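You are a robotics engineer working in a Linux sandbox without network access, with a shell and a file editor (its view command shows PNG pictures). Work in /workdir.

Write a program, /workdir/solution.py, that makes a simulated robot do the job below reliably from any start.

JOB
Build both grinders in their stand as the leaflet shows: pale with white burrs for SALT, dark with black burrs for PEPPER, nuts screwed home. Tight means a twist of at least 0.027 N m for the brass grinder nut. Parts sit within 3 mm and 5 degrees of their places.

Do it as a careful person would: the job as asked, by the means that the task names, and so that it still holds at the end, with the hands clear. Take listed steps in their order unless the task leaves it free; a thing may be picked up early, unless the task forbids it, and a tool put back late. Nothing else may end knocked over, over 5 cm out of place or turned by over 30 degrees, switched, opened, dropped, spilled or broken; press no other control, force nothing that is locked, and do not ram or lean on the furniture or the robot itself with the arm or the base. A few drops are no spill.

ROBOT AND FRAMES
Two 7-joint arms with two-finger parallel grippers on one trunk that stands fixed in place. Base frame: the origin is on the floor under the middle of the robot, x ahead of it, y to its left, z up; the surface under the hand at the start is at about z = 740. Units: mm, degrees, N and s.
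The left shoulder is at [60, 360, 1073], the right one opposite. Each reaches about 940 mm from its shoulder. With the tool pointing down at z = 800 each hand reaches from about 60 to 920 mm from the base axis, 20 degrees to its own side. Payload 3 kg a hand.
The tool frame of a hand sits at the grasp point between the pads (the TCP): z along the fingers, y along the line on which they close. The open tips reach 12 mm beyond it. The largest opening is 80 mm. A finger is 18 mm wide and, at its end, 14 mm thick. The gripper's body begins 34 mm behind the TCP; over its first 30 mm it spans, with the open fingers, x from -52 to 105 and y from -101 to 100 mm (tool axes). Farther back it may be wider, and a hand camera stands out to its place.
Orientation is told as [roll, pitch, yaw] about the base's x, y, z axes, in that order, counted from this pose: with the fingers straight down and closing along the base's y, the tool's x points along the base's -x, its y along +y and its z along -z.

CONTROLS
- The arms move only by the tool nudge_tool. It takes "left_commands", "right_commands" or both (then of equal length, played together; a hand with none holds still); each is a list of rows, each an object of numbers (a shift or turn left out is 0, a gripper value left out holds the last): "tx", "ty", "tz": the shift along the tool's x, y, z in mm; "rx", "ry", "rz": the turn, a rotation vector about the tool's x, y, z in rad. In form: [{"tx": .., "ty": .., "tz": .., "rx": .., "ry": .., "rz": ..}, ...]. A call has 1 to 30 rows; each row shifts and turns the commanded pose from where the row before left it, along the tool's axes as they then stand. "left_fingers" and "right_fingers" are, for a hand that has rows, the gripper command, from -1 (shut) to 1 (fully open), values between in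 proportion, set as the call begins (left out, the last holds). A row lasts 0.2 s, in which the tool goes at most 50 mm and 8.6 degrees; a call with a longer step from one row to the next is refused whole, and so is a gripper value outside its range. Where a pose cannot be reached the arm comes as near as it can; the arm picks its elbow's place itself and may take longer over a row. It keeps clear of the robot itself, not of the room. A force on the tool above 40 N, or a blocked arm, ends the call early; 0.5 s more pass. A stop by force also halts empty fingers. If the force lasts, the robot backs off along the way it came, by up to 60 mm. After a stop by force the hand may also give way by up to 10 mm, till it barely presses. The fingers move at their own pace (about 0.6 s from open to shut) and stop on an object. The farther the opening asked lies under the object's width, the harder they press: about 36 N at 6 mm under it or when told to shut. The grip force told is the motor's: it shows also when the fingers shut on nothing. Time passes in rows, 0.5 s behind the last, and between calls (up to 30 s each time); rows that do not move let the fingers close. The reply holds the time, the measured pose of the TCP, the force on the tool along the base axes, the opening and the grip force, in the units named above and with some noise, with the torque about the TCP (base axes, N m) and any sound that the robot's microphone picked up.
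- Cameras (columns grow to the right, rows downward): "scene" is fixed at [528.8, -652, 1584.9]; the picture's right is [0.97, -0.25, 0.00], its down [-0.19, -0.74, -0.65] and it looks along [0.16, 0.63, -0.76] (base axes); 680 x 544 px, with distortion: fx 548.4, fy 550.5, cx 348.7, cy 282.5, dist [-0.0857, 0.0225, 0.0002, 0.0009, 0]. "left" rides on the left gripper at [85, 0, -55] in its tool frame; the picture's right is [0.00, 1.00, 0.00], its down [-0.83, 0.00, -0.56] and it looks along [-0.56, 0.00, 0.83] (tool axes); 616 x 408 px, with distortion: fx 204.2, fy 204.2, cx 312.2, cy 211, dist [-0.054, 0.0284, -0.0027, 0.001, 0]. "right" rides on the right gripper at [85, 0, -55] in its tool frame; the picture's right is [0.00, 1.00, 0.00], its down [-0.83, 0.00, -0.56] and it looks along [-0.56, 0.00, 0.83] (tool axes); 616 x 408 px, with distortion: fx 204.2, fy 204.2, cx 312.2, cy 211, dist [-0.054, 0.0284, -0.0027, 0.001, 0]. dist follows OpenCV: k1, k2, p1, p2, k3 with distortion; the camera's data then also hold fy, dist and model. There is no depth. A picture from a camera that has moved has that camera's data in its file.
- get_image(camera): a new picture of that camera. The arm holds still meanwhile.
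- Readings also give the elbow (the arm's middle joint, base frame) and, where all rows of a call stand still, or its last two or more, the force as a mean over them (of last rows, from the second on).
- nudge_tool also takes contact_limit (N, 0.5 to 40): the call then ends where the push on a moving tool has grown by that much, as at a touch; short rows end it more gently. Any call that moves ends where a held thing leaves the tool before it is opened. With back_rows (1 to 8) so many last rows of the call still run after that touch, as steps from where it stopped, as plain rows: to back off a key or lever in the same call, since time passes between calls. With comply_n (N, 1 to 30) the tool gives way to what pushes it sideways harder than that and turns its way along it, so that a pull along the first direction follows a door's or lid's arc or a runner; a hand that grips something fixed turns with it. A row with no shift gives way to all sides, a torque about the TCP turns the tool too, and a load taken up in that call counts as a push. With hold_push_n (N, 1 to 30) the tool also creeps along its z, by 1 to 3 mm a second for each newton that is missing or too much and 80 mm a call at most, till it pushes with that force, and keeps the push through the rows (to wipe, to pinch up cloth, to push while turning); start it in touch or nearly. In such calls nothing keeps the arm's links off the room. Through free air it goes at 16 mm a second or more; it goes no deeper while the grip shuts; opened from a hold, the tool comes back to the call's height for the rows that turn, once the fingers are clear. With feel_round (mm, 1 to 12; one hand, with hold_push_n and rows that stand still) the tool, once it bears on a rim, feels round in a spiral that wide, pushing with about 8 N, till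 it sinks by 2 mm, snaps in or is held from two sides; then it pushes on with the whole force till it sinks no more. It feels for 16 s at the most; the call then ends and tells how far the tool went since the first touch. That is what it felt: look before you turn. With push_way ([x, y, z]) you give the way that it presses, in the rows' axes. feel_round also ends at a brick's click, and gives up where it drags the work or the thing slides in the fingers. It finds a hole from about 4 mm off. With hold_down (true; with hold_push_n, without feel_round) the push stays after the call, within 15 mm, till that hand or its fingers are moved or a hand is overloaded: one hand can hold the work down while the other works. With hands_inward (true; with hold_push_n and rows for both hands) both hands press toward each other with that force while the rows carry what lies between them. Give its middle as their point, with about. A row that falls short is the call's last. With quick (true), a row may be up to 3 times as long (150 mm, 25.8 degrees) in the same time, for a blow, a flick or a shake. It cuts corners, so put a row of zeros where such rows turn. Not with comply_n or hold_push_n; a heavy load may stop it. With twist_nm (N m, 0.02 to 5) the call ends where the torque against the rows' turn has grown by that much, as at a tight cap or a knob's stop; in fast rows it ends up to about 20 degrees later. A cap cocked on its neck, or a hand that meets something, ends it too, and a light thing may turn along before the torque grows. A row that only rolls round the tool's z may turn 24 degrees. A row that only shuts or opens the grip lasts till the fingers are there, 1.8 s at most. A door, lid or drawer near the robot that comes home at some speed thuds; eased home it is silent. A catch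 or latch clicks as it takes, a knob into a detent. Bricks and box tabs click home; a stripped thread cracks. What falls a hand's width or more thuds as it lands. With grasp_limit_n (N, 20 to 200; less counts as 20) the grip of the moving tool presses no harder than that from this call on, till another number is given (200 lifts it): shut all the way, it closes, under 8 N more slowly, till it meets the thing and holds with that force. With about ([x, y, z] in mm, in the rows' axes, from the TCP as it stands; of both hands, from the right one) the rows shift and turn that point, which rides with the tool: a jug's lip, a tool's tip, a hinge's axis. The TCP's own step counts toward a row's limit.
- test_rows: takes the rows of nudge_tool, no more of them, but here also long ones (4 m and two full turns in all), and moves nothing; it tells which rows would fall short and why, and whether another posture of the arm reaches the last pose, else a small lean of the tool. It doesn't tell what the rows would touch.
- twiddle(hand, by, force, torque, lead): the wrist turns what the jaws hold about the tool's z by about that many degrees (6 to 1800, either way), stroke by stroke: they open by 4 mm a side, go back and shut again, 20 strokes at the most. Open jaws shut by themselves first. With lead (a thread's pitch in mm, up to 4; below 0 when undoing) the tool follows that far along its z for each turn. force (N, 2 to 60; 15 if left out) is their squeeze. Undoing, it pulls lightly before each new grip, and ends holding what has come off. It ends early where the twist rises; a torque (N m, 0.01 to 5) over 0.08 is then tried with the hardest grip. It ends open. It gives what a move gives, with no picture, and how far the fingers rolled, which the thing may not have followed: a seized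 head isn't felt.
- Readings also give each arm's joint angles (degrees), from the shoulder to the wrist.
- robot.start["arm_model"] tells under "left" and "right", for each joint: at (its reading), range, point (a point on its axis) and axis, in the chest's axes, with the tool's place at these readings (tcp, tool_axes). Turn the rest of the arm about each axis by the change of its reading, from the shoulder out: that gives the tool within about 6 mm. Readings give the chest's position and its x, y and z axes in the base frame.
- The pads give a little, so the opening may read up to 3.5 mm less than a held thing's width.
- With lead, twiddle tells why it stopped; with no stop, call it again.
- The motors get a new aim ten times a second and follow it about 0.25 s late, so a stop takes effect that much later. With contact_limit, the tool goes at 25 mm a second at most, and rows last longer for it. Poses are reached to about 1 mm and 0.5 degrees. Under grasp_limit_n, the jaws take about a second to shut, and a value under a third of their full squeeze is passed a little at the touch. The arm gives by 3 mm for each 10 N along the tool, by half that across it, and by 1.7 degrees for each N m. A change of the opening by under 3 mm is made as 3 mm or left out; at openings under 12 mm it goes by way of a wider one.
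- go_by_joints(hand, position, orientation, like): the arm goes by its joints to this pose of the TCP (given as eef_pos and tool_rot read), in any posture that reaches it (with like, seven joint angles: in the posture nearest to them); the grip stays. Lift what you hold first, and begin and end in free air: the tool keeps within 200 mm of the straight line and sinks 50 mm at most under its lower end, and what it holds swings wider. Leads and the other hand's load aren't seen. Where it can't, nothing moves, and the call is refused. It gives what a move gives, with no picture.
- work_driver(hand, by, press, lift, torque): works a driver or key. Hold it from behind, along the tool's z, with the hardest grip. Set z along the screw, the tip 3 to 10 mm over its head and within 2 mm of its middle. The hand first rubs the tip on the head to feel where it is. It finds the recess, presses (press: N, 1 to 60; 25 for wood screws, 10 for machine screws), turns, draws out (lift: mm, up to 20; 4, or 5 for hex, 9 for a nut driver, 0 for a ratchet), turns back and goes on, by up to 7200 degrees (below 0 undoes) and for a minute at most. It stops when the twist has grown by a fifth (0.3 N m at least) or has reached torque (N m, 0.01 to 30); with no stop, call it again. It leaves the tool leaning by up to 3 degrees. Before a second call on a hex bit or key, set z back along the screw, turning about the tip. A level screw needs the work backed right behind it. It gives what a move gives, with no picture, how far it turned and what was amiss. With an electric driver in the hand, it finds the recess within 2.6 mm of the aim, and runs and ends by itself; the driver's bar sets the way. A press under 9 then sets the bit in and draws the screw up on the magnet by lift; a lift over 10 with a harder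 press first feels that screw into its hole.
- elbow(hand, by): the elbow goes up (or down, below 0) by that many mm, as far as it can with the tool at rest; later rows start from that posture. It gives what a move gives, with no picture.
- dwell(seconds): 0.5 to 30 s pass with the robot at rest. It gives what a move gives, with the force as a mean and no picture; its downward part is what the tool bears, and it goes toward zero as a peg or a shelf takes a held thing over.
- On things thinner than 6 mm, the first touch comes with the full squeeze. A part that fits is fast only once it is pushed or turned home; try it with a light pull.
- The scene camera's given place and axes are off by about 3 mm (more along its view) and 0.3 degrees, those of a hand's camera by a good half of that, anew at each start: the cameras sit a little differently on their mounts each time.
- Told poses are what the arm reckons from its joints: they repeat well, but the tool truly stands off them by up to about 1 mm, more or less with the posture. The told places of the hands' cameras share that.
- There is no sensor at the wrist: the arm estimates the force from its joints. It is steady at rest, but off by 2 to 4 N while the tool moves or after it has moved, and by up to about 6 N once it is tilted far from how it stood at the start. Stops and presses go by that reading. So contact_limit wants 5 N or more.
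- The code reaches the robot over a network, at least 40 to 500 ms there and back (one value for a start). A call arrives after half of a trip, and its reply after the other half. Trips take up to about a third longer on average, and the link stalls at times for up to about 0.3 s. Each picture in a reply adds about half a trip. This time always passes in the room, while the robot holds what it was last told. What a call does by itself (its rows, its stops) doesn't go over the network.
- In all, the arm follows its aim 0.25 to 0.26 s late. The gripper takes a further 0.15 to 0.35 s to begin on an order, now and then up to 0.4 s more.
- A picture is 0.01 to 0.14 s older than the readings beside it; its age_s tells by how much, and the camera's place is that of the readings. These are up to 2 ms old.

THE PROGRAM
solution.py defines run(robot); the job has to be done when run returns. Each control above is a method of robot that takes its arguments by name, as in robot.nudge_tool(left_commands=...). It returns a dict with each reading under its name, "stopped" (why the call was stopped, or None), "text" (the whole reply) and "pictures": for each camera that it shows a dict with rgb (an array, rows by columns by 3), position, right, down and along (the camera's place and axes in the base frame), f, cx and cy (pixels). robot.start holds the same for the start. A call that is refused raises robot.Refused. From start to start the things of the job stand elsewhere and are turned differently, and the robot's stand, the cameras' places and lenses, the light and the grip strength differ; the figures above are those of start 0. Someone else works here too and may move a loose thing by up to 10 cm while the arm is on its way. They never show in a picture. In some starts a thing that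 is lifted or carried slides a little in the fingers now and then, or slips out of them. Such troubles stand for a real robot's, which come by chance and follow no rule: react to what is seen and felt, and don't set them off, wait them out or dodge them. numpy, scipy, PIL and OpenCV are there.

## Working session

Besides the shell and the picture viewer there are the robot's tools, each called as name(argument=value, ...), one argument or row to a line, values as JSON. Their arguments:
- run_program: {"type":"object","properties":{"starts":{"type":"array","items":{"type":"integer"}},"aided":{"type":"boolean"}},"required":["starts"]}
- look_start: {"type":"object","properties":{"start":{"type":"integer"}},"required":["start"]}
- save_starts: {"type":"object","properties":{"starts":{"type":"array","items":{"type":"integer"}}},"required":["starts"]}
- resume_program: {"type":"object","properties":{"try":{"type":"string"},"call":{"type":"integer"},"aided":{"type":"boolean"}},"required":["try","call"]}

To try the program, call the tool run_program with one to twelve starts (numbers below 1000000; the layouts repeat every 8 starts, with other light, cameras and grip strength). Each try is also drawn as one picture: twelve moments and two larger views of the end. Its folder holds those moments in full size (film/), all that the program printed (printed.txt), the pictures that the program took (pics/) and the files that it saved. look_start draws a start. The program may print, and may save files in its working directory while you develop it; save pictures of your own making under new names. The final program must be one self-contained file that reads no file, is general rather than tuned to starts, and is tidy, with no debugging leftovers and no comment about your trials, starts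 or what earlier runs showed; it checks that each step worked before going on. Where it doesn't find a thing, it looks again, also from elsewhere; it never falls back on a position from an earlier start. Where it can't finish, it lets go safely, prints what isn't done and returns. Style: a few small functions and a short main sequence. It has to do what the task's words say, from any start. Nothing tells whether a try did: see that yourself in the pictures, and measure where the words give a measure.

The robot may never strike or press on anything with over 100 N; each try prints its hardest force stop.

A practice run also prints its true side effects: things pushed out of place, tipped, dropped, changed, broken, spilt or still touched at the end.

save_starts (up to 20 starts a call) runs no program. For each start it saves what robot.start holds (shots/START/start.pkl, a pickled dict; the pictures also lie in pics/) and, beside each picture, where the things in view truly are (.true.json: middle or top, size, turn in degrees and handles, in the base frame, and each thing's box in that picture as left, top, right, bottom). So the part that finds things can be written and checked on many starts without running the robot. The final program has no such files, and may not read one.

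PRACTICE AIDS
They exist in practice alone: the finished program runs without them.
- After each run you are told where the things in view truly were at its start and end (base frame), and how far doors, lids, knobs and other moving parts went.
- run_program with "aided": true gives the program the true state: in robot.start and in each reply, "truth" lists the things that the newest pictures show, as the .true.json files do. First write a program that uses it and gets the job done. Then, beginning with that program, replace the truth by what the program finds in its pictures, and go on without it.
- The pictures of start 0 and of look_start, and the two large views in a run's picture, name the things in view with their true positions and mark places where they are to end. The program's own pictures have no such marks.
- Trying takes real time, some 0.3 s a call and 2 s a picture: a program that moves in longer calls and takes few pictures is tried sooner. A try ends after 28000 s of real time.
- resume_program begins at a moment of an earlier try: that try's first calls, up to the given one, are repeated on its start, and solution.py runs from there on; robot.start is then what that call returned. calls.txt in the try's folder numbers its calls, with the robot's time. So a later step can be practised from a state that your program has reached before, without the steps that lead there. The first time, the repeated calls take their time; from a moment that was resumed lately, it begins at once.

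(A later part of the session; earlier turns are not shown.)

run_program(
  starts=[1,2,3,4,5,6],
  aided=true,
)

```text
start 1: the program ran to its end; ended at 245 s after 201 calls; force stops 1, the hardest at 40 N; side effects: none; picture: runs/019_start1/film.png
truly, at the start (base frame, mm): grinder stand middle [758.0, -1.0, 751.0], turned -119.0 degrees; grinder foot middle [665.0, 177.0, 751.0], turned -83.0 degrees; white burr shaft middle [856.0, -281.0, 818.0], turned -94.0 degrees; white burr ring middle [681.0, 270.0, 749.0], turned -91.0 degrees; grinder spring middle [813.0, 178.0, 751.0], turned -104.0 degrees; pale grinder body middle [902.0, 324.0, 785.0], turned -79.0 degrees; pale grinder crown middle [746.0, 245.0, 759.0], turned -105.0 degrees; grinder foot middle [626.0, -187.0, 751.0], turned -103.0 degrees; black burr shaft middle [861.0, -211.0, 818.0], turned -94.0 degrees; black burr ring middle [693.0, -197.0, 749.0], turned -88.0 degrees; grinder spring middle [775.0, -186.0, 751.0], turned -58.0 degrees; dark grinder body middle [880.0, 205.0, 785.0], turned -113.0 degrees; dark grinder crown middle [725.0, -281.0, 759.0], turned -54.0 degrees; brass grinder nut middle [634.0, 282.0, 748.0], turned -66.0 degrees; brass grinder nut middle [675.0, -379.0, 748.0], turned -61.0 degrees; drying rack arm middle [761.0, 528.0, 760.0], turned -90.0 degrees
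truly, at the end (base frame, mm): grinder stand middle [756.0, -3.0, 751.0], turned -119.0 degrees; grinder foot middle [781.0, 40.0, 765.0], turned -81.0 degrees; white burr shaft middle [780.0, 41.0, 830.0], turned -61.0 degrees; white burr ring middle [780.0, 40.0, 779.0], turned -65.0 degrees; grinder spring middle [813.0, 178.0, 751.0], turned -104.0 degrees; pale grinder body middle [902.0, 324.0, 785.0], turned -79.0 degrees; pale grinder crown middle [746.0, 245.0, 759.0], turned -105.0 degrees; grinder foot middle [732.0, -47.0, 765.0], turned -93.0 degrees; black burr shaft middle [732.0, -47.0, 830.0], turned -65.0 degrees; black burr ring middle [692.0, -196.0, 749.0], turned -88.0 degrees; grinder spring middle [775.0, -186.0, 751.0], turned -58.0 degrees; dark grinder body middle [880.0, 205.0, 785.0], turned -113.0 degrees; dark grinder crown middle [725.0, -281.0, 759.0], turned -54.0 degrees; brass grinder nut middle [634.0, 282.0, 748.0], turned -66.0 degrees; brass grinder nut middle [675.0, -379.0, 748.0], turned -61.0 degrees; shaft block middle [859.0, -246.0, 749.0], turned -94.0 degrees
truly, parts that move: pizza box lid flap turns from 90 (shut) to 0 (open) degrees: 0 at the start, 0 to 0 on the way, 0 at the end

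    inhand fwd 1.7 side 0.7 bottom -0.5 tilt 1 w 6.1
    inhand fwd 2.0 side 0.5 bottom -0.1 tilt 1 w 6.1
    inhand fwd 1.8 side 0.4 bottom -0.4 tilt 0 w 6.1
      settle 3 [ 0.2  0.2 -0.6  0.   0. ]
      >> ["stopped in row 15 (right hand): the force on the tool changed by as much as was asked; the commanded pose now lies on the row's line, as far along as the tool got"]
    down t 185.7 [731.5 -48.  878.2  25.1  25. ] F [ 0.2 -1.6 -0.1] w 6.1 j [  20.   39.    5.  101.   -8.   16. -174.]
    height error 0.5
    result ([732.0, -47.0, 830.0], 'yaw', -65.0, 'tilt', 0, [759.0, 902.0]) pocket [732.7 -45. ]
 plan ring 0 left clear 15 14 [681.  270.  757.9  -8.2  20. ] [779.3  39.  875.9  15.9  20. ]
      settle 2 [ 0.2 -0.5  0.3 -0.2  0. ]
    gripped t 203.4 [681.  269.5 757.5  -8.4  20. ] F [-0.9 -0.5  1. ] w 33.0 j [  -2.   42.    5.  117.  -40.    2. -147.]
    inhand fwd -0.1 side 0.5 bottom 0.4 tilt 0 w 33.0
    inhand fwd -0.2 side -0.2 bottom 0.6 tilt 0 w 33.0
    inhand fwd -0.4 side -0.5 bottom -0.1 tilt 1 w 33.0
    inhand fwd 0.2 side -0.4 bottom -0.5 tilt 1 w 33.0
      settle 4 [-0.3  0.1  0.   0.1 -0.2]
    down t 220.8 [779.4  42.3 876.1  16.   19.8] F [-2.1 -0.6  1.5] w 33.0 j [  14.   51.   16.   76.  -36.   44. -117.]
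    height error 0.2
    result ([780.0, 40.0, 779.0], 'yaw', -65.0, 'tilt', 0, [770.0, 788.0]) pocket [779.3  39. ]
 plan ring 1 right clear 15 15 [ 693.  -197.   757.9   -5.6   20. ] [732.7 -45.  875.9  25.1  20. ]
      settle 1 [ 0.1  0.5  0.1  0.  -0.1]
      >> ['stops so far: 1, the hardest at 40 N', 'stopped in row 1 (right hand): the force on the tool passed its limit at 40 N (the readings are from after the stop); the commanded pose is now the measured one']
      >> ['stops so far: 1, the hardest at 40 N']
    gripped t 238.7 [ 692.5 -196.6  758.    -5.5   19.9] F [ 1.  -1.1  0.5] w 33.6 j [  20.   44.   -7.  113.  -20.    6. -139.]
    inhand fwd 0.4 side 0.6 bottom -0.2 tilt 0 w 33.6
      >> ['stops so far: 1, the hardest at 40 N']
      >> ['stops so far: 1, the hardest at 40 N']
    inhand fwd -0.8 side 0.1 bottom -187.2 tilt 0 w 33.6 !! SLIP
      >> ['stops so far: 1, the hardest at 40 N']
    inhand fwd -46.0 side -119.2 bottom -186.7 tilt 0 w 33.6 !! SLIP
    !! LOST IN CARRY t 244.3 [683.2 -68.5 944.5  25.   19.9] F [ 0.7 -1.6 -0.9] w 33.6 j [  12.   25.   13.  111.  -12.   25. -172.]
    lies ([692.0, -196.0, 749.0], 'yaw', -88.0, 'tilt', 0, [740.0, 758.0])
!! TROUBLE dropped
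real 322.12130546569824

start 2: the program crashed; ended at 462 s after 384 calls; force stops 0; side effects: none; picture: runs/019_start2/film.png
truly, at the start (base frame, mm): grinder stand middle [770.0, -1.0, 751.0], turned -118.0 degrees; grinder foot middle [627.0, 104.0, 751.0], turned -116.0 degrees; white burr shaft middle [852.0, -321.0, 818.0], turned -96.0 degrees; white burr ring middle [672.0, 284.0, 749.0], turned -64.0 degrees; grinder spring middle [806.0, 140.0, 751.0], turned -116.0 degrees; pale grinder body middle [916.0, 318.0, 785.0], turned -74.0 degrees; pale grinder crown middle [747.0, 248.0, 759.0], turned -95.0 degrees; grinder foot middle [641.0, -180.0, 751.0], turned -54.0 degrees; black burr shaft middle [860.0, -251.0, 818.0], turned -96.0 degrees; black burr ring middle [715.0, -317.0, 749.0], turned -88.0 degrees; grinder spring middle [774.0, -176.0, 751.0], turned -123.0 degrees; dark grinder body middle [882.0, 238.0, 785.0], turned -97.0 degrees; dark grinder crown middle [751.0, -239.0, 759.0], turned -77.0 degrees; brass grinder nut middle [684.0, 372.0, 748.0], turned -53.0 degrees; brass grinder nut middle [627.0, -342.0, 748.0], turned -121.0 degrees; shaft block middle [856.0, -286.0, 749.0], turned -96.0 degrees
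truly, at the end (base frame, mm): grinder stand middle [768.0, -3.0, 751.0], turned -118.0 degrees; grinder foot middle [791.0, 40.0, 765.0], turned -114.0 degrees; white burr shaft middle [791.0, 40.0, 830.0], turned -124.0 degrees; pale grinder body middle [790.0, 40.0, 815.0], turned -115.0 degrees; pale grinder crown middle [791.0, 40.0, 872.0], turned -130.0 degrees; grinder foot middle [744.0, -46.0, 765.0], turned -48.0 degrees; black burr shaft middle [744.0, -46.0, 831.0], turned -66.0 degrees; dark grinder body middle [744.0, -46.0, 815.0], turned -118.0 degrees; dark grinder crown middle [744.0, -46.0, 872.0], turned -62.0 degrees; brass grinder nut middle [684.0, 372.0, 748.0], turned -53.0 degrees; brass grinder nut middle [627.0, -342.0, 748.0], turned -121.0 degrees; drying rack arm middle [761.0, 528.0, 760.0], turned -90.0 degrees; drying rack arm middle [761.0, 573.0, 760.0], turned -90.0 degrees; drying rack arm middle [761.0, 618.0, 760.0], turned -90.0 degrees; pizza box lid flap middle [780.0, -592.0, 741.0], turned to 0.0 degrees (shut 90.0, open 0.0); shaft block middle [856.0, -286.0, 749.0], turned -96.0 degrees
truly, parts that move: pizza box lid flap turns from 90 (shut) to 0 (open) degrees: 0 at the start, 0 to 0 on the way, 0 at the end
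 j [ 23.  60.  11.  52. -38.  70. -81.]
      >> ["stopped in row 15 (left hand): the force on the tool changed by as much as was asked; the commanded pose now lies on the row's line, as far along as the tool got"]
    down t 412.8 [790.7  39.9 876.2 -43.6  25.1] F [ 1.2 -0.7  1.5] w 51.2 j [  -9.   59.   42.   80.  -41.   32. -182.]
    height error -0.5
    result ([791.0, 40.0, 872.0], 'yaw', -130.0, 'tilt', 0, [853.0, 892.0]) pocket [790.5  39.4]
 plan crown 1 right clear 15 15 [ 751.  -239.   762.9    9.9   15. ] [745.5 -45.4 875.9  24.7  15. ]
      settle 4 [0.9 0.  0.2 0.1 0.4]
    gripped t 433.9 [ 751.3 -239.1  763.1   10.    15.4] F [ 1.7  0.  -0.6] w 51.3 j [   1.   49.    8.  100.  -16.   17. -169.]
    inhand fwd -0.5 side -0.8 bottom -0.1 tilt 0 w 51.3
    inhand fwd -0.6 side 0.0 bottom -0.3 tilt 1 w 51.2
    inhand fwd -0.9 side -0.6 bottom 0.0 tilt 1 w 51.2
    inhand fwd -0.9 side -0.6 bottom -1.2 tilt 1 w 51.2
      settle 4 [ 0.2  0.4  0.2 -0.2 -0.1]
    shoulder t 449.4 [744.4 -44.5 907.9  24.6  14.9] F [ 0.4  2.4 -1.2] w 51.2 j [  11.   41.   16.   89.  -17.   37. -170.]
    down t 453.5 [744.5 -45.  876.2  24.6  15.2] F [0.7 0.4 3.2] w 51.2 j [  12.   44.   16.   89.  -18.   34. -169.]
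    height error 0.3
    result ([744.0, -46.0, 872.0], 'yaw', -62.0, 'tilt', 0, [853.0, 892.0]) pocket [745.5 -45.4]
Traceback (most recent call last):
  File "solution.py", line 259, in run
    j.place(kind,i,*j.pick(kind,i))
                    ~~~~~~^^^^^^^^
  File "solution.py", line 168, in pick
    arm,p,q,high=s.plan(kind,i)
                 ~~~~~~^^^^^^^^
  File "solution.py", line 158, in plan
    for a,p in options(np.r_[xy,base+g],lean,o1,high):
               ~~~~~~~^^^^^^^^^^^^^^^^^^^^^^^^^^^^^^^
  File "solution.py", line 153, in options
    c.append((min(clearance(P,o),15)-abs(d)*.02,pose))
                  ~~~~~~~~~^^^^^
  File "solution.py", line 87, in clearance
    return np.maximum(d,v).min()
           ~~~~~~~~~~~~~~~~~~~^^
ValueError: zero-size array to reduction operation minimum which has no identity

start 3: the program crashed; ended at 505 s after 384 calls; force stops 0; side effects: none; picture: runs/019_start3/film.png
truly, at the start (base frame, mm): grinder stand middle [751.0, -5.0, 751.0], turned -72.0 degrees; grinder foot middle [624.0, 141.0, 751.0], turned -111.0 degrees; white burr shaft middle [899.0, -243.0, 818.0], turned -93.0 degrees; white burr ring middle [716.0, 292.0, 749.0], turned -110.0 degrees; grinder spring middle [682.0, 160.0, 751.0], turned -93.0 degrees; pale grinder body middle [941.0, 270.0, 785.0], turned -58.0 degrees; pale grinder crown middle [844.0, 216.0, 759.0], turned -83.0 degrees; grinder foot middle [628.0, -90.0, 751.0], turned -111.0 degrees; black burr shaft middle [903.0, -173.0, 818.0], turned -93.0 degrees; black burr ring middle [696.0, -254.0, 749.0], turned -89.0 degrees; grinder spring middle [719.0, -210.0, 751.0], turned -71.0 degrees; dark grinder body middle [892.0, 137.0, 785.0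], turned -107.0 degrees; dark grinder crown middle [801.0, -259.0, 759.0], turned -85.0 degrees; brass grinder nut middle [686.0, 368.0, 748.0], turned -111.0 degrees; brass grinder nut middle [737.0, -390.0, 748.0], turned -79.0 degrees
truly, at the end (base frame, mm): grinder stand middle [749.0, -4.0, 751.0], turned -72.0 degrees; grinder foot middle [733.0, 44.0, 765.0], turned -113.0 degrees; white burr shaft middle [733.0, 45.0, 831.0], turned -93.0 degrees; pale grinder body middle [733.0, 44.0, 815.0], turned -78.0 degrees; pale grinder crown middle [733.0, 45.0, 872.0], turned -98.0 degrees; grinder foot middle [764.0, -51.0, 765.0], turned -152.0 degrees; black burr shaft middle [763.0, -52.0, 831.0], turned -55.0 degrees; dark grinder body middle [763.0, -51.0, 815.0], turned -62.0 degrees; dark grinder crown middle [762.0, -52.0, 872.0], turned -49.0 degrees; brass grinder nut middle [686.0, 368.0, 748.0], turned -111.0 degrees; brass grinder nut middle [737.0, -390.0, 748.0], turned -79.0 degrees; drying rack arm middle [761.0, 528.0, 760.0], turned -90.0 degrees; drying rack arm middle [761.0, 573.0, 760.0], turned -90.0 degrees; drying rack arm middle [761.0, 618.0, 760.0], turned -90.0 degrees; pizza box lid flap middle [780.0, -592.0, 741.0], turned to 0.0 degrees (shut 90.0, open 0.0); drying rack arm middle [761.0, 663.0, 760.0], turned -90.0 degrees
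truly, parts that move: pizza box lid flap turns from 90 (shut) to 0 (open) degrees: 0 at the start, 0 to 0 on the way, 0 at the end
t', 0, [853.0, 892.0]) pocket [734.2  41.7]
 plan crown 1 right clear 15 14 [ 801.  -259.   762.9    7.8   15. ] [763.8 -49.7 875.9  43.8  15. ]
      settle 1 [-0.3 -0.2 -0.5  0.1  0. ]
    gripped t 467.5 [ 800.8 -259.7  762.8    7.8   15. ] F [ 1.8  0.5 -0.3] w 51.6 j [  -1.   55.   10.   86.  -17.   25. -170.]
    inhand fwd 0.3 side 0.7 bottom 0.1 tilt 0 w 51.6
    inhand fwd 0.3 side -0.1 bottom 0.1 tilt 0 w 51.6
    inhand fwd 1.0 side 0.8 bottom 1.1 tilt 0 w 51.6
    inhand fwd -0.2 side 0.2 bottom -0.3 tilt 0 w 51.6
      settle 3 [ 0.1 -0.1  0.7  0.2  0.1]
    shoulder t 482.9 [762.3 -51.9 910.2  44.   15.2] F [0.3 0.5 2.1] w 51.6 j [   3.   46.   26.   84.  -19.   41. -192.]
      >> ["stopped in row 7 (right hand): the force on the tool changed by as much as was asked; the commanded pose now lies on the row's line, as far along as the tool got"]
    preload t 484.9 [762.6 -52.3 909.6  43.9  15.6] F [ 0.1  1.7 -2.3] w 51.6 j [   2.   46.   26.   84.  -19.   40. -192.]
    turned t 490.7 [762.2 -51.4 875.8 -56.1  15.5] F [-1.   1.5  5.6] w 51.6 j [ 29.  52.  -3.  68. -15.  58. -89.]
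    down t 495.5 [762.7 -52.8 875.6  43.7  15.1] F [0.7 1.  9.4] w 51.6 j [   1.   50.   28.   83.  -23.   39. -190.]
    height error -0.3
    result ([762.0, -52.0, 872.0], 'yaw', -49.0, 'tilt', 0, [853.0, 892.0]) pocket [763.8 -49.7]
Traceback (most recent call last):
  File "solution.py", line 259, in run
    j.place(kind,i,*j.pick(kind,i))
                    ~~~~~~^^^^^^^^
  File "solution.py", line 168, in pick
    arm,p,q,high=s.plan(kind,i)
                 ~~~~~~^^^^^^^^
  File "solution.py", line 158, in plan
    for a,p in options(np.r_[xy,base+g],lean,o1,high):
               ~~~~~~~^^^^^^^^^^^^^^^^^^^^^^^^^^^^^^^
  File "solution.py", line 153, in options
    c.append((min(clearance(P,o),15)-abs(d)*.02,pose))
                  ~~~~~~~~~^^^^^
  File "solution.py", line 87, in clearance
    return np.maximum(d,v).min()
           ~~~~~~~~~~~~~~~~~~~^^
ValueError: zero-size array to reduction operation minimum which has no identity

start 4: the program ran to its end; ended at 357 s after 320 calls; force stops 0; side effects: none; picture: runs/019_start4/film.png
truly, at the start (base frame, mm): grinder stand middle [796.0, -43.0, 751.0], turned -113.0 degrees; grinder foot middle [697.0, 143.0, 751.0], turned -89.0 degrees; white burr shaft middle [864.0, -289.0, 818.0], turned -91.0 degrees; white burr ring middle [633.0, 185.0, 749.0], turned -94.0 degrees; grinder spring middle [670.0, 89.0, 751.0], turned -66.0 degrees; pale grinder body middle [945.0, 264.0, 785.0], turned -91.0 degrees; pale grinder crown middle [748.0, 289.0, 759.0], turned -101.0 degrees; grinder foot middle [655.0, -128.0, 751.0], turned -99.0 degrees; black burr shaft middle [866.0, -219.0, 818.0], turned -91.0 degrees; black burr ring middle [643.0, -224.0, 749.0], turned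 -97.0 degrees; grinder spring middle [684.0, -191.0, 751.0], turned -88.0 degrees; dark grinder body middle [855.0, 250.0, 785.0], turned -78.0 degrees; dark grinder crown middle [743.0, -258.0, 759.0], turned -68.0 degrees; brass grinder nut middle [791.0, 399.0, 748.0], turned -122.0 degrees; brass grinder nut middle [640.0, -279.0, 748.0], turned -94.0 degrees
truly, at the end (base frame, mm): grinder stand middle [796.0, -43.0, 751.0], turned -113.0 degrees; white burr shaft middle [816.0, 2.0, 830.0], turned -66.0 degrees; white burr ring middle [816.0, 2.0, 779.0], turned -125.0 degrees; grinder spring middle [816.0, 2.0, 796.0], turned -82.0 degrees; pale grinder body middle [814.0, 1.0, 815.0], turned -130.0 degrees; pale grinder crown middle [748.0, 289.0, 759.0], turned -101.0 degrees; grinder foot middle [777.0, -89.0, 765.0], turned -69.0 degrees; black burr shaft middle [778.0, -89.0, 830.0], turned -66.0 degrees; dark grinder body middle [777.0, -89.0, 815.0], turned -82.0 degrees; dark grinder crown middle [743.0, -258.0, 759.0], turned -68.0 degrees; brass grinder nut middle [640.0, -279.0, 748.0], turned -94.0 degrees; grinder leaflet middle [1072.0, -3.0, 873.0], turned -87.0 degrees; shaft block middle [865.0, -254.0, 749.0], turned -91.0 degrees; pizza box lid flap middle [780.0, -592.0, 741.0], turned to 0.0 degrees (shut 90.0, open 0.0); pizza box left lid wing middle [673.0, -700.0, 741.0], turned to 0.0 degrees (shut 90.0, open 0.0); pizza box lid middle [780.0, -704.0, 741.0], turned to 0.0 degrees (shut 90.0, open 0.0)
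truly, parts that move: pizza box lid flap turns from 90 (shut) to 0 (open) degrees: 0 at the start, 0 to 0 on the way, 0 at the end; pizza box left lid wing turns from 90 (shut) to 0 (open) degrees: 0 at the start, 0 to 0 on the way, 0 at the end; pizza box lid turns from 90 (shut) to 0 (open) degrees: 0 at the start, 0 to 0 on the way, 0 at the end
1   14.9   20. ] F [-0.3 -3.2  1.6] w 13.3 j [  -2.   44.   12.  112.  -47.    7. -144.]
    inhand fwd -0.4 side -0.3 bottom -0.2 tilt 0 w 13.3
    inhand fwd -0.6 side -0.0 bottom -0.8 tilt 0 w 13.3
    inhand fwd -0.6 side -0.2 bottom -0.6 tilt 0 w 13.3
    inhand fwd -0.0 side -0.4 bottom -0.2 tilt 0 w 13.3
      settle 4 [0.  0.3 0.  0.  0. ]
    down t 289.4 [779.2 -88.2 876.1  20.9  20.1] F [-0.5 -1.6  1.3] w 13.3 j [  -3.   49.   29.   87.  -37.   32. -159.]
    height error 1.2
    result ([779.0, -88.0, 796.0], 'yaw', -84.0, 'tilt', 0, [785.0, 807.0]) pocket [777.2 -87.2]
 plan body 1 left clear 15 15 [855.  250.  824.8  -7.9  45. ] [777.2 -87.2 854.8 -11.9  45. ]
      settle 1 [-0.1  0.5 -0.2 -0.1  0. ]
    gripped t 305.4 [855.4 251.3 824.6  -8.   45. ] F [ 0.8 -0.7  1.5] w 49.0 j [   6.   57.   -5.   84.  -45.   -9. -136.]
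    inhand fwd -0.4 side -0.4 bottom 0.2 tilt 0 w 49.0
    inhand fwd -0.6 side -0.7 bottom 0.3 tilt 1 w 49.0
    inhand fwd 0.3 side -0.8 bottom -0.3 tilt 0 w 49.0
    inhand fwd -0.1 side -1.0 bottom 0.5 tilt 0 w 49.0
      settle 4 [-0.2 -0.1  0.8  0.1  0. ]
      >> ["stopped in row 12 (left hand): the force on the tool changed by as much as was asked; the commanded pose now lies on the row's line, as far along as the tool got"]
    down t 322.1 [776.9 -88.6 854.4 -11.9  45. ] F [-0.2 -1.2  2.7] w 49.0 j [  34.   59.   -5.   71.  -55.   13. -109.]
    height error -0.4
    result ([777.0, -89.0, 815.0], 'yaw', -82.0, 'tilt', 0, [770.0, 860.0]) pocket [777.2 -87.2]
 plan body 0 left clear 15 15 [945.  264.  824.8  -6.2  45. ] [814.8   1.2 854.8 -45.4  45. ]
      settle 2 [-0.3 -0.1 -0.4 -0.2 -0.1]
    gripped t 337.6 [945.3 263.7 825.   -6.3  44.9] F [ 0.9 -0.2  1.9] w 49.1 j [  -5.   77.   18.   49.  -40.   12. -158.]
    inhand fwd -0.3 side 0.3 bottom -0.1 tilt 0 w 49.1
    inhand fwd -0.0 side 0.2 bottom -0.7 tilt 1 w 49.1
    inhand fwd 0.1 side 0.3 bottom 0.1 tilt 0 w 49.1
    inhand fwd -0.1 side -0.7 bottom 0.5 tilt 0 w 49.1
      settle 3 [ 0.  -0.2  0.1  0.3 -0.3]
      >> ["stopped in row 11 (left hand): the force on the tool changed by as much as was asked; the commanded pose now lies on the row's line, as far along as the tool got"]
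    down t 352.6 [814.7   1.1 854.8 -45.1  44.7] F [1.  0.4 3.3] w 49.1 j [  -6.   68.   39.   76.  -44.    8. -184.]
    height error -0.0
    result ([814.0, 1.0, 815.0], 'yaw', -130.0, 'tilt', 0, [770.0, 860.0]) pocket [814.8   1.2]
!! TROUBLE no plan
real 501.02471446990967

start 5: the program ran to its end; ended at 584 s after 451 calls; force stops 0; side effects: none; picture: runs/019_start5/film.png
truly, at the start (base frame, mm): grinder stand middle [751.0, -7.0, 751.0], turned -69.0 degrees; grinder foot middle [638.0, 165.0, 751.0], turned -82.0 degrees; white burr shaft middle [882.0, -197.0, 818.0], turned -94.0 degrees; white burr ring middle [620.0, 236.0, 749.0], turned -115.0 degrees; grinder spring middle [793.0, 160.0, 751.0], turned -57.0 degrees; pale grinder body middle [861.0, 341.0, 785.0], turned -113.0 degrees; pale grinder crown middle [763.0, 289.0, 759.0], turned -73.0 degrees; grinder foot middle [624.0, -183.0, 751.0], turned -105.0 degrees; black burr shaft middle [887.0, -127.0, 818.0], turned -94.0 degrees; black burr ring middle [800.0, -182.0, 749.0], turned -104.0 degrees; grinder spring middle [718.0, -186.0, 751.0], turned -82.0 degrees; dark grinder body middle [859.0, 238.0, 785.0], turned -100.0 degrees; dark grinder crown middle [762.0, -290.0, 759.0], turned -97.0 degrees; brass grinder nut middle [725.0, 222.0, 748.0], turned -81.0 degrees; brass grinder nut middle [799.0, -387.0, 748.0], turned -89.0 degrees; shaft block middle [885.0, -162.0, 749.0], turned -94.0 degrees
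truly, at the end (base frame, mm): grinder stand middle [742.0, -6.0, 751.0], turned -69.0 degrees; grinder foot middle [723.0, 40.0, 765.0], turned -80.0 degrees; white burr shaft middle [723.0, 40.0, 830.0], turned -99.0 degrees; pale grinder body middle [723.0, 39.0, 815.0], turned -138.0 degrees; pale grinder crown middle [723.0, 39.0, 872.0], turned -101.0 degrees; grinder foot middle [760.0, -52.0, 765.0], turned -139.0 degrees; black burr shaft middle [761.0, -52.0, 830.0], turned -57.0 degrees; dark grinder body middle [761.0, -52.0, 815.0], turned -82.0 degrees; dark grinder crown middle [761.0, -52.0, 872.0], turned -58.0 degrees; brass grinder nut middle [723.0, 40.0, 906.0], turned -95.0 degrees; brass grinder nut middle [761.0, -52.0, 906.0], turned -62.0 degrees; shaft block middle [886.0, -162.0, 749.0], turned -93.0 degrees; grinder leaflet middle [1049.0, -29.0, 873.0], turned -87.0 degrees; drying rack arm middle [761.0, 528.0, 760.0], turned -90.0 degrees; drying rack arm middle [761.0, 573.0, 760.0], turned -90.0 degrees; drying rack arm middle [761.0, 618.0, 760.0], turned -90.0 degrees
truly, parts that move: pizza box lid flap turns from 90 (shut) to 0 (open) degrees: 0 at the start, 0 to 0 on the way, 0 at the end
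 [ 0.   0.  -0.5 -0.3 -0. ]
    gripped t 493.6 [ 761.2 -289.9  763.8    5.4   30. ] F [-1.3  0.4  0.5] w 50.5 j [  -0.   50.    0.  103.  -44.   -4. -141.]
    inhand fwd 0.8 side -0.2 bottom 0.1 tilt 0 w 50.5
    inhand fwd 0.6 side 0.8 bottom 0.7 tilt 0 w 50.5
    inhand fwd 0.6 side 0.7 bottom -0.3 tilt 0 w 50.5
    inhand fwd -0.4 side 0.1 bottom -0.6 tilt 0 w 50.5
      settle 4 [ 0.7  0.2 -0.3  0.   0.1]
    shoulder t 509.9 [760.7 -52.8 909.   43.9  30.1] F [-1.8 -0.2  0.3] w 50.5 j [ -12.   48.   39.   95.  -35.   21. -183.]
      >> ["stopped in row 18 (right hand): the force on the tool changed by as much as was asked; the commanded pose now lies on the row's line, as far along as the tool got"]
    down t 514.6 [761.  -53.3 876.8  43.9  30.1] F [-1.5 -0.6  1.1] w 50.5 j [ -10.   51.   36.   94.  -37.   18. -182.]
    height error -0.1
    result ([761.0, -53.0, 872.0], 'yaw', -58.0, 'tilt', 0, [853.0, 892.0]) pocket [759.2 -50.8]
 plan nut 0 left clear 15 15 [725.  222.  757.4 -11.7  15. ] [724.8  38.8 914.9 -25.8  15. ]
      settle 1 [-0.1  0.5 -0.6  0.2 -0.2]
    gripped t 532.5 [724.4 222.1 756.9 -11.6  14.8] F [-0.4 -0.8  1.4] w 18.9 j [ -14.   51.   24.  102.  -48.   21. -148.]
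    inhand fwd 0.6 side 0.0 bottom 0.5 tilt 0 w 18.9
    inhand fwd 0.0 side 0.4 bottom 1.9 tilt 0 w 18.9
    inhand fwd 0.1 side 0.8 bottom 0.4 tilt 1 w 18.9
    inhand fwd 0.2 side 0.4 bottom -0.1 tilt 1 w 18.9
      settle 1 [ 0.2 -0.2 -0.1 -0.1  0.2]
    down t 544.5 [722.8  38.5 914.3 -25.9  15.2] F [-1.1  1.2  6.1] w 18.9 j [  -7.   44.   39.   92.  -40.   41. -158.]
    height error -0.6
    result ([723.0, 40.0, 906.0], 'yaw', -95.0, 'tilt', 0, [897.0, 914.0]) pocket [724.8  38.8]
 plan nut 1 right clear 15 15 [ 799.  -387.   757.4   -2.1   15. ] [759.2 -50.8 914.9  23.9  15. ]
      settle 1 [ 0.  -0.3 -0.7 -0.1 -0.1]
    gripped t 563.4 [ 798.6 -387.3  757.3   -2.2   14.9] F [-0.4  1.2  0.1] w 18.9 j [ -23.   58.   24.   87.  -40.   28. -156.]
    inhand fwd 0.4 side 0.3 bottom 0.1 tilt 0 w 18.9
    inhand fwd -0.1 side -0.3 bottom 0.6 tilt 0 w 18.9
    inhand fwd 0.4 side -0.2 bottom 0.1 tilt 0 w 18.9
    inhand fwd 0.5 side -0.3 bottom 0.1 tilt 0 w 18.9
      settle 4 [ 0.3 -0.6 -0.1  0.2  0. ]
    down t 580.0 [760.7 -52.8 914.6  24.   15. ] F [-0.9 -0.6  4.6] w 18.9 j [  -5.   49.   38.   84.  -38.   44. -160.]
    height error -0.3
    result ([761.0, -52.0, 906.0], 'yaw', -62.0, 'tilt', 0, [897.0, 914.0]) pocket [759.2 -50.8]
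real 990.3882746696472

start 6: the program ran to its end; ended at 386 s after 327 calls; force stops 0; side effects: none; picture: runs/019_start6/film.png
truly, at the start (base frame, mm): grinder stand middle [800.0, -47.0, 751.0], turned -96.0 degrees; grinder foot middle [682.0, 97.0, 751.0], turned -61.0 degrees; white burr shaft middle [898.0, -236.0, 818.0], turned -91.0 degrees; white burr ring middle [621.0, 222.0, 749.0], turned -87.0 degrees; grinder spring middle [776.0, 208.0, 751.0], turned -70.0 degrees; pale grinder body middle [887.0, 310.0, 785.0], turned -85.0 degrees; pale grinder crown middle [694.0, 192.0, 759.0], turned -97.0 degrees; grinder foot middle [651.0, -44.0, 751.0], turned -122.0 degrees; black burr shaft middle [899.0, -166.0, 818.0], turned -91.0 degrees; black burr ring middle [600.0, -201.0, 749.0], turned -93.0 degrees; grinder spring middle [730.0, -221.0, 751.0], turned -98.0 degrees; dark grinder body middle [837.0, 167.0, 785.0], turned -104.0 degrees; dark grinder crown middle [684.0, -278.0, 759.0], turned -105.0 degrees; brass grinder nut middle [643.0, 359.0, 748.0], turned -91.0 degrees; brass grinder nut middle [787.0, -398.0, 748.0], turned -126.0 degrees; shaft block middle [899.0, -201.0, 749.0], turned -91.0 degrees
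truly, at the end (base frame, mm): grinder stand middle [800.0, -48.0, 751.0], turned -96.0 degrees; grinder foot middle [806.0, 2.0, 765.0], turned -114.0 degrees; white burr shaft middle [806.0, 2.0, 830.0], turned -63.0 degrees; white burr ring middle [805.0, 2.0, 779.0], turned -102.0 degrees; grinder spring middle [805.0, 3.0, 796.0], turned -107.0 degrees; pale grinder body middle [806.0, 3.0, 815.0], turned -108.0 degrees; pale grinder crown middle [694.0, 192.0, 759.0], turned -97.0 degrees; grinder foot middle [794.0, -98.0, 765.0], turned -112.0 degrees; black burr shaft middle [794.0, -97.0, 830.0], turned -70.0 degrees; dark grinder body middle [794.0, -97.0, 815.0], turned -82.0 degrees; dark grinder crown middle [649.0, -332.0, 759.0], turned -102.0 degrees; brass grinder nut middle [643.0, 359.0, 748.0], turned -91.0 degrees; brass grinder nut middle [787.0, -398.0, 748.0], turned -126.0 degrees; grinder leaflet middle [1063.0, 32.0, 873.0], turned -85.0 degrees; shaft block middle [899.0, -200.0, 749.0], turned -91.0 degrees; pizza box lid flap middle [780.0, -592.0, 741.0], turned to 0.0 degrees (shut 90.0, open 0.0)
truly, parts that move: pizza box lid flap turns from 90 (shut) to 0 (open) degrees: 0 at the start, 0 to 0 on the way, 0 at the end
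  758.6   12.1   19.6] F [-0.6 -0.9  1.3] w 12.9 j [   7.   47.    4.  106.  -14.    7. -170.]
    inhand fwd 0.5 side 0.7 bottom 0.2 tilt 0 w 12.9
    inhand fwd 0.4 side 0.8 bottom -0.2 tilt 0 w 12.9
    inhand fwd 0.1 side 0.9 bottom 0.3 tilt 1 w 12.9
    inhand fwd 0.8 side 0.4 bottom -0.5 tilt 1 w 12.9
      settle 4 [ 0.  -0.2  0.2 -0.1 -0.2]
    down t 318.1 [ 793.5 -100.   875.4   19.7   19.8] F [-0.6 -0.8  1.4] w 12.9 j [  12.   46.    9.   86.  -12.   29. -173.]
    height error 0.5
    result ([795.0, -97.0, 796.0], 'yaw', -91.0, 'tilt', 0, [785.0, 807.0]) pocket [795.  -95.7]
 plan body 1 left clear 15 14 [837.  167.  824.8 -13.9  45. ] [795.  -95.7 854.8   8.2  45. ]
      settle 1 [-0.4 -0.3  0.9  0.  -0.2]
    gripped t 336.4 [836.7 166.2 824.7 -13.9  44.8] F [ 1.4 -1.7 -1.7] w 49.5 j [  10.   57.   -4.   82.  -56.   -8. -126.]
    inhand fwd 0.3 side -0.1 bottom 0.2 tilt 0 w 49.5
    inhand fwd 0.9 side 0.6 bottom -0.1 tilt 1 w 49.5
    inhand fwd 0.4 side -0.9 bottom 0.0 tilt 1 w 49.5
    inhand fwd 0.2 side -0.1 bottom -0.4 tilt 1 w 49.5
      settle 1 [ 0.2  0.1 -0.4 -0.2 -0.1]
      >> ["stopped in row 11 (left hand): the force on the tool changed by as much as was asked; the commanded pose now lies on the row's line, as far along as the tool got"]
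    down t 350.2 [794.2 -96.6 854.5   8.   44.9] F [ 1.4 -2.  -0.1] w 49.5 j [ 33.  66.   3.  56. -59.  36. -96.]
    height error -0.3
    result ([794.0, -97.0, 815.0], 'yaw', -82.0, 'tilt', 0, [770.0, 860.0]) pocket [795.  -95.7]
 plan body 0 left clear 15 15 [887.  310.  824.8  -3.5  45. ] [805.   -0.3 854.8 -25.8  45. ]
      settle 1 [-0.3 -0.3 -1.3  0.3  0. ]
    gripped t 365.5 [886.8 309.9 825.1  -3.3  45. ] F [ 1.9 -1.2 -0.7] w 49.1 j [  -6.   62.    5.   74.  -56.   -2. -132.]
    inhand fwd 0.2 side 0.1 bottom -0.3 tilt 0 w 49.1
    inhand fwd -0.5 side -0.7 bottom -0.4 tilt 1 w 49.1
    inhand fwd -0.1 side -0.9 bottom -1.1 tilt 0 w 49.1
    inhand fwd -0.3 side 0.1 bottom -1.4 tilt 0 w 49.1
      settle 3 [ 0.2  0.2  0.2 -0.2  0.2]
      >> ["stopped in row 11 (left hand): the force on the tool changed by as much as was asked; the commanded pose now lies on the row's line, as far along as the tool got"]
    down t 381.6 [806.4   3.3 855.2 -26.   45.2] F [ 2.3 -1.6 -1.2] w 49.1 j [  10.   59.   14.   76.  -65.    2. -130.]
    height error 0.4
    result ([806.0, 3.0, 815.0], 'yaw', -108.0, 'tilt', 0, [770.0, 860.0]) pocket [805.   -0.3]
!! TROUBLE no plan
real 545.9719269275665
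```

```bash
cd /workdir; for d in runs/019* runs/02[0-4]*; do echo == $d; grep -E '!!|lies|^real|left the|slid|sound|Error|test_rows' $d/printed.txt | cut -c1-220; done
```

```text
== runs/019_start1
  !! MOVED foot 0 [665. 177.] ([628.0, 107.0, 751.0], 'yaw', -83.0, 'tilt', 0, [740.0, 762.0])
      >> ["stopped in row 11 (left hand): the force on the tool changed by as much as was asked; the commanded pose now lies on the row's line, as far along as the tool got"]
      >> ["stopped in row 3 (left hand): the force on the tool changed by as much as was asked; the commanded pose now lies on the row's line, as far along as the tool got"]
  !! STAND MOVED ([756.0, -2.0, 751.0], 'yaw', -119.0, 'tilt', 0, [740.0, 762.0])
      >> ["stopped in row 8 (right hand): the force on the tool changed by as much as was asked; the commanded pose now lies on the row's line, as far along as the tool got"]
      >> ["stopped in row 15 (right hand): the force on the tool changed by as much as was asked; the commanded pose now lies on the row's line, as far along as the tool got"]
    inhand fwd -0.8 side 0.1 bottom -187.2 tilt 0 w 33.6 !! SLIP
    inhand fwd -46.0 side -119.2 bottom -186.7 tilt 0 w 33.6 !! SLIP
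    !! LOST IN CARRY t 244.3 [683.2 -68.5 944.5  25.   19.9] F [ 0.7 -1.6 -0.9] w 33.6 j [  12.   25.   13.  111.  -12.   25. -172.]
    lies ([692.0, -196.0, 749.0], 'yaw', -88.0, 'tilt', 0, [740.0, 758.0])
!! TROUBLE dropped
real 322.12130546569824
== runs/019_start2
      >> ["stopped in row 6 (left hand): the force on the tool changed by as much as was asked; the commanded pose now lies on the row's line, as far along as the tool got"]
      >> ["stopped in row 4 (left hand): the force on the tool changed by as much as was asked; the commanded pose now lies on the row's line, as far along as the tool got"]
      >> ["stopped in row 8 (right hand): the force on the tool changed by as much as was asked; the commanded pose now lies on the row's line, as far along as the tool got"]
      >> ["stopped in row 3 (right hand): the force on the tool changed by as much as was asked; the commanded pose now lies on the row's line, as far along as the tool got"]
  !! STAND MOVED ([768.0, -3.0, 751.0], 'yaw', -118.0, 'tilt', 0, [740.0, 762.0])
      >> ["stopped in row 15 (right hand): the force on the tool changed by as much as was asked; the commanded pose now lies on the row's line, as far along as the tool got"]
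      >> ["stopped in row 15 (right hand): the force on the tool changed by as much as was asked; the commanded pose now lies on the row's line, as far along as the tool got"]
      >> ["stopped in row 11 (left hand): the force on the tool changed by as much as was asked; the commanded pose now lies on the row's line, as far along as the tool got"]
      >> ["stopped in row 11 (left hand): the force on the tool changed by as much as was asked; the commanded pose now lies on the row's line, as far along as the tool got"]
      >> ["stopped in row 5 (left hand): the force on the tool changed by as much as was asked; the commanded pose now lies on the row's line, as far along as the tool got"]
      >> ["stopped in row 15 (left hand): the force on the tool changed by as much as was asked; the commanded pose now lies on the row's line, as far along as the tool got"]
ValueError: zero-size array to reduction operation minimum which has no identity
== runs/019_start3
      >> ["stopped in row 9 (left hand): the force on the tool changed by as much as was asked; the commanded pose now lies on the row's line, as far along as the tool got"]
      >> ["stopped in row 3 (left hand): the force on the tool changed by as much as was asked; the commanded pose now lies on the row's line, as far along as the tool got"]
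  !! STAND MOVED ([749.0, -4.0, 751.0], 'yaw', -72.0, 'tilt', 0, [740.0, 762.0])
      >> ["stopped in row 13 (right hand): the force on the tool changed by as much as was asked; the commanded pose now lies on the row's line, as far along as the tool got"]
      >> ["stopped in row 15 (right hand): the force on the tool changed by as much as was asked; the commanded pose now lies on the row's line, as far along as the tool got"]
      >> ["stopped in row 15 (right hand): the force on the tool changed by as much as was asked; the commanded pose now lies on the row's line, as far along as the tool got"]
      >> ["stopped in row 11 (left hand): the force on the tool changed by as much as was asked; the commanded pose now lies on the row's line, as far along as the tool got"]
      >> ["stopped in row 11 (left hand): the force on the tool changed by as much as was asked; the commanded pose now lies on the row's line, as far along as the tool got"]
      >> ["stopped in row 5 (left hand): the force on the tool changed by as much as was asked; the commanded pose now lies on the row's line, as far along as the tool got"]
      >> ["stopped in row 9 (left hand): the force on the tool changed by as much as was asked; the commanded pose now lies on the row's line, as far along as the tool got"]
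      >> ["stopped in row 7 (right hand): the force on the tool changed by as much as was asked; the commanded pose now lies on the row's line, as far along as the tool got"]
ValueError: zero-size array to reduction operation minimum which has no identity
== runs/019_start4
      >> ["stopped in row 13 (left hand): the force on the tool changed by as much as was asked; the commanded pose now lies on the row's line, as far along as the tool got"]
      >> ["stopped in row 7 (right hand): the force on the tool changed by as much as was asked; the commanded pose now lies on the row's line, as far along as the tool got"]
      >> ["stopped in row 4 (right hand): the force on the tool changed by as much as was asked; the commanded pose now lies on the row's line, as far along as the tool got"]
      >> ["stopped in row 15 (right hand): the force on the tool changed by as much as was asked; the commanded pose now lies on the row's line, as far along as the tool got"]
      >> ["stopped in row 16 (right hand): the force on the tool changed by as much as was asked; the commanded pose now lies on the row's line, as far along as the tool got"]
      >> ["stopped in row 12 (left hand): the force on the tool changed by as much as was asked; the commanded pose now lies on the row's line, as far along as the tool got"]
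      >> ["stopped in row 11 (left hand): the force on the tool changed by as much as was asked; the commanded pose now lies on the row's line, as far along as the tool got"]
!! TROUBLE no plan
real 501.02471446990967
== runs/019_start5
      >> ["stopped in row 8 (left hand): the force on the tool changed by as much as was asked; the commanded pose now lies on the row's line, as far along as the tool got"]
      >> ["stopped in row 4 (left hand): the force on the tool changed by as much as was asked; the commanded pose now lies on the row's line, as far along as the tool got"]
  !! STAND MOVED ([746.0, -7.0, 751.0], 'yaw', -67.0, 'tilt', 0, [740.0, 762.0])
      >> ["stopped in row 8 (right hand): the force on the tool changed by as much as was asked; the commanded pose now lies on the row's line, as far along as the tool got"]
      >> ["stopped in row 3 (right hand): the force on the tool changed by as much as was asked; the commanded pose now lies on the row's line, as far along as the tool got"]
  !! STAND MOVED ([742.0, -6.0, 751.0], 'yaw', -69.0, 'tilt', 0, [740.0, 762.0])
      >> ["stopped in row 16 (right hand): the force on the tool changed by as much as was asked; the commanded pose now lies on the row's line, as far along as the tool got"]
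      >> ["stopped in row 15 (right hand): the force on the tool changed by as much as was asked; the commanded pose now lies on the row's line, as far along as the tool got"]
      >> ["stopped in row 12 (left hand): the force on the tool changed by as much as was asked; the commanded pose now lies on the row's line, as far along as the tool got"]
      >> ["stopped in row 11 (left hand): the force on the tool changed by as much as was asked; the commanded pose now lies on the row's line, as far along as the tool got"]
      >> ["stopped in row 14 (left hand): the force on the tool changed by as much as was asked; the commanded pose now lies on the row's line, as far along as the tool got"]
      >> ["stopped in row 5 (left hand): the force on the tool changed by as much as was asked; the commanded pose now lies on the row's line, as far along as the tool got"]
      >> ["stopped in row 8 (left hand): the force on the tool changed by as much as was asked; the commanded pose now lies on the row's line, as far along as the tool got"]
      >> ["stopped in row 18 (right hand): the force on the tool changed by as much as was asked; the commanded pose now lies on the row's line, as far along as the tool got"]
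real 990.3882746696472
== runs/019_start6
      >> ["stopped in row 7 (right hand): the force on the tool changed by as much as was asked; the commanded pose now lies on the row's line, as far along as the tool got"]
      >> ["stopped in row 3 (right hand): the force on the tool changed by as much as was asked; the commanded pose now lies on the row's line, as far along as the tool got"]
      >> ["stopped in row 15 (right hand): the force on the tool changed by as much as was asked; the commanded pose now lies on the row's line, as far along as the tool got"]
      >> ["stopped in row 16 (right hand): the force on the tool changed by as much as was asked; the commanded pose now lies on the row's line, as far along as the tool got"]
  !! MOVED crown 1 [ 684. -278.] ([649.0, -332.0, 759.0], 'yaw', -102.0, 'tilt', 0, [740.0, 779.0])
      >> ["stopped in row 11 (left hand): the force on the tool changed by as much as was asked; the commanded pose now lies on the row's line, as far along as the tool got"]
      >> ["stopped in row 11 (left hand): the force on the tool changed by as much as was asked; the commanded pose now lies on the row's line, as far along as the tool got"]
!! TROUBLE no plan
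real 545.9719269275665
== runs/02[0-4]*grep: runs/02[0-4]*/printed.txt: No such file or directory
```

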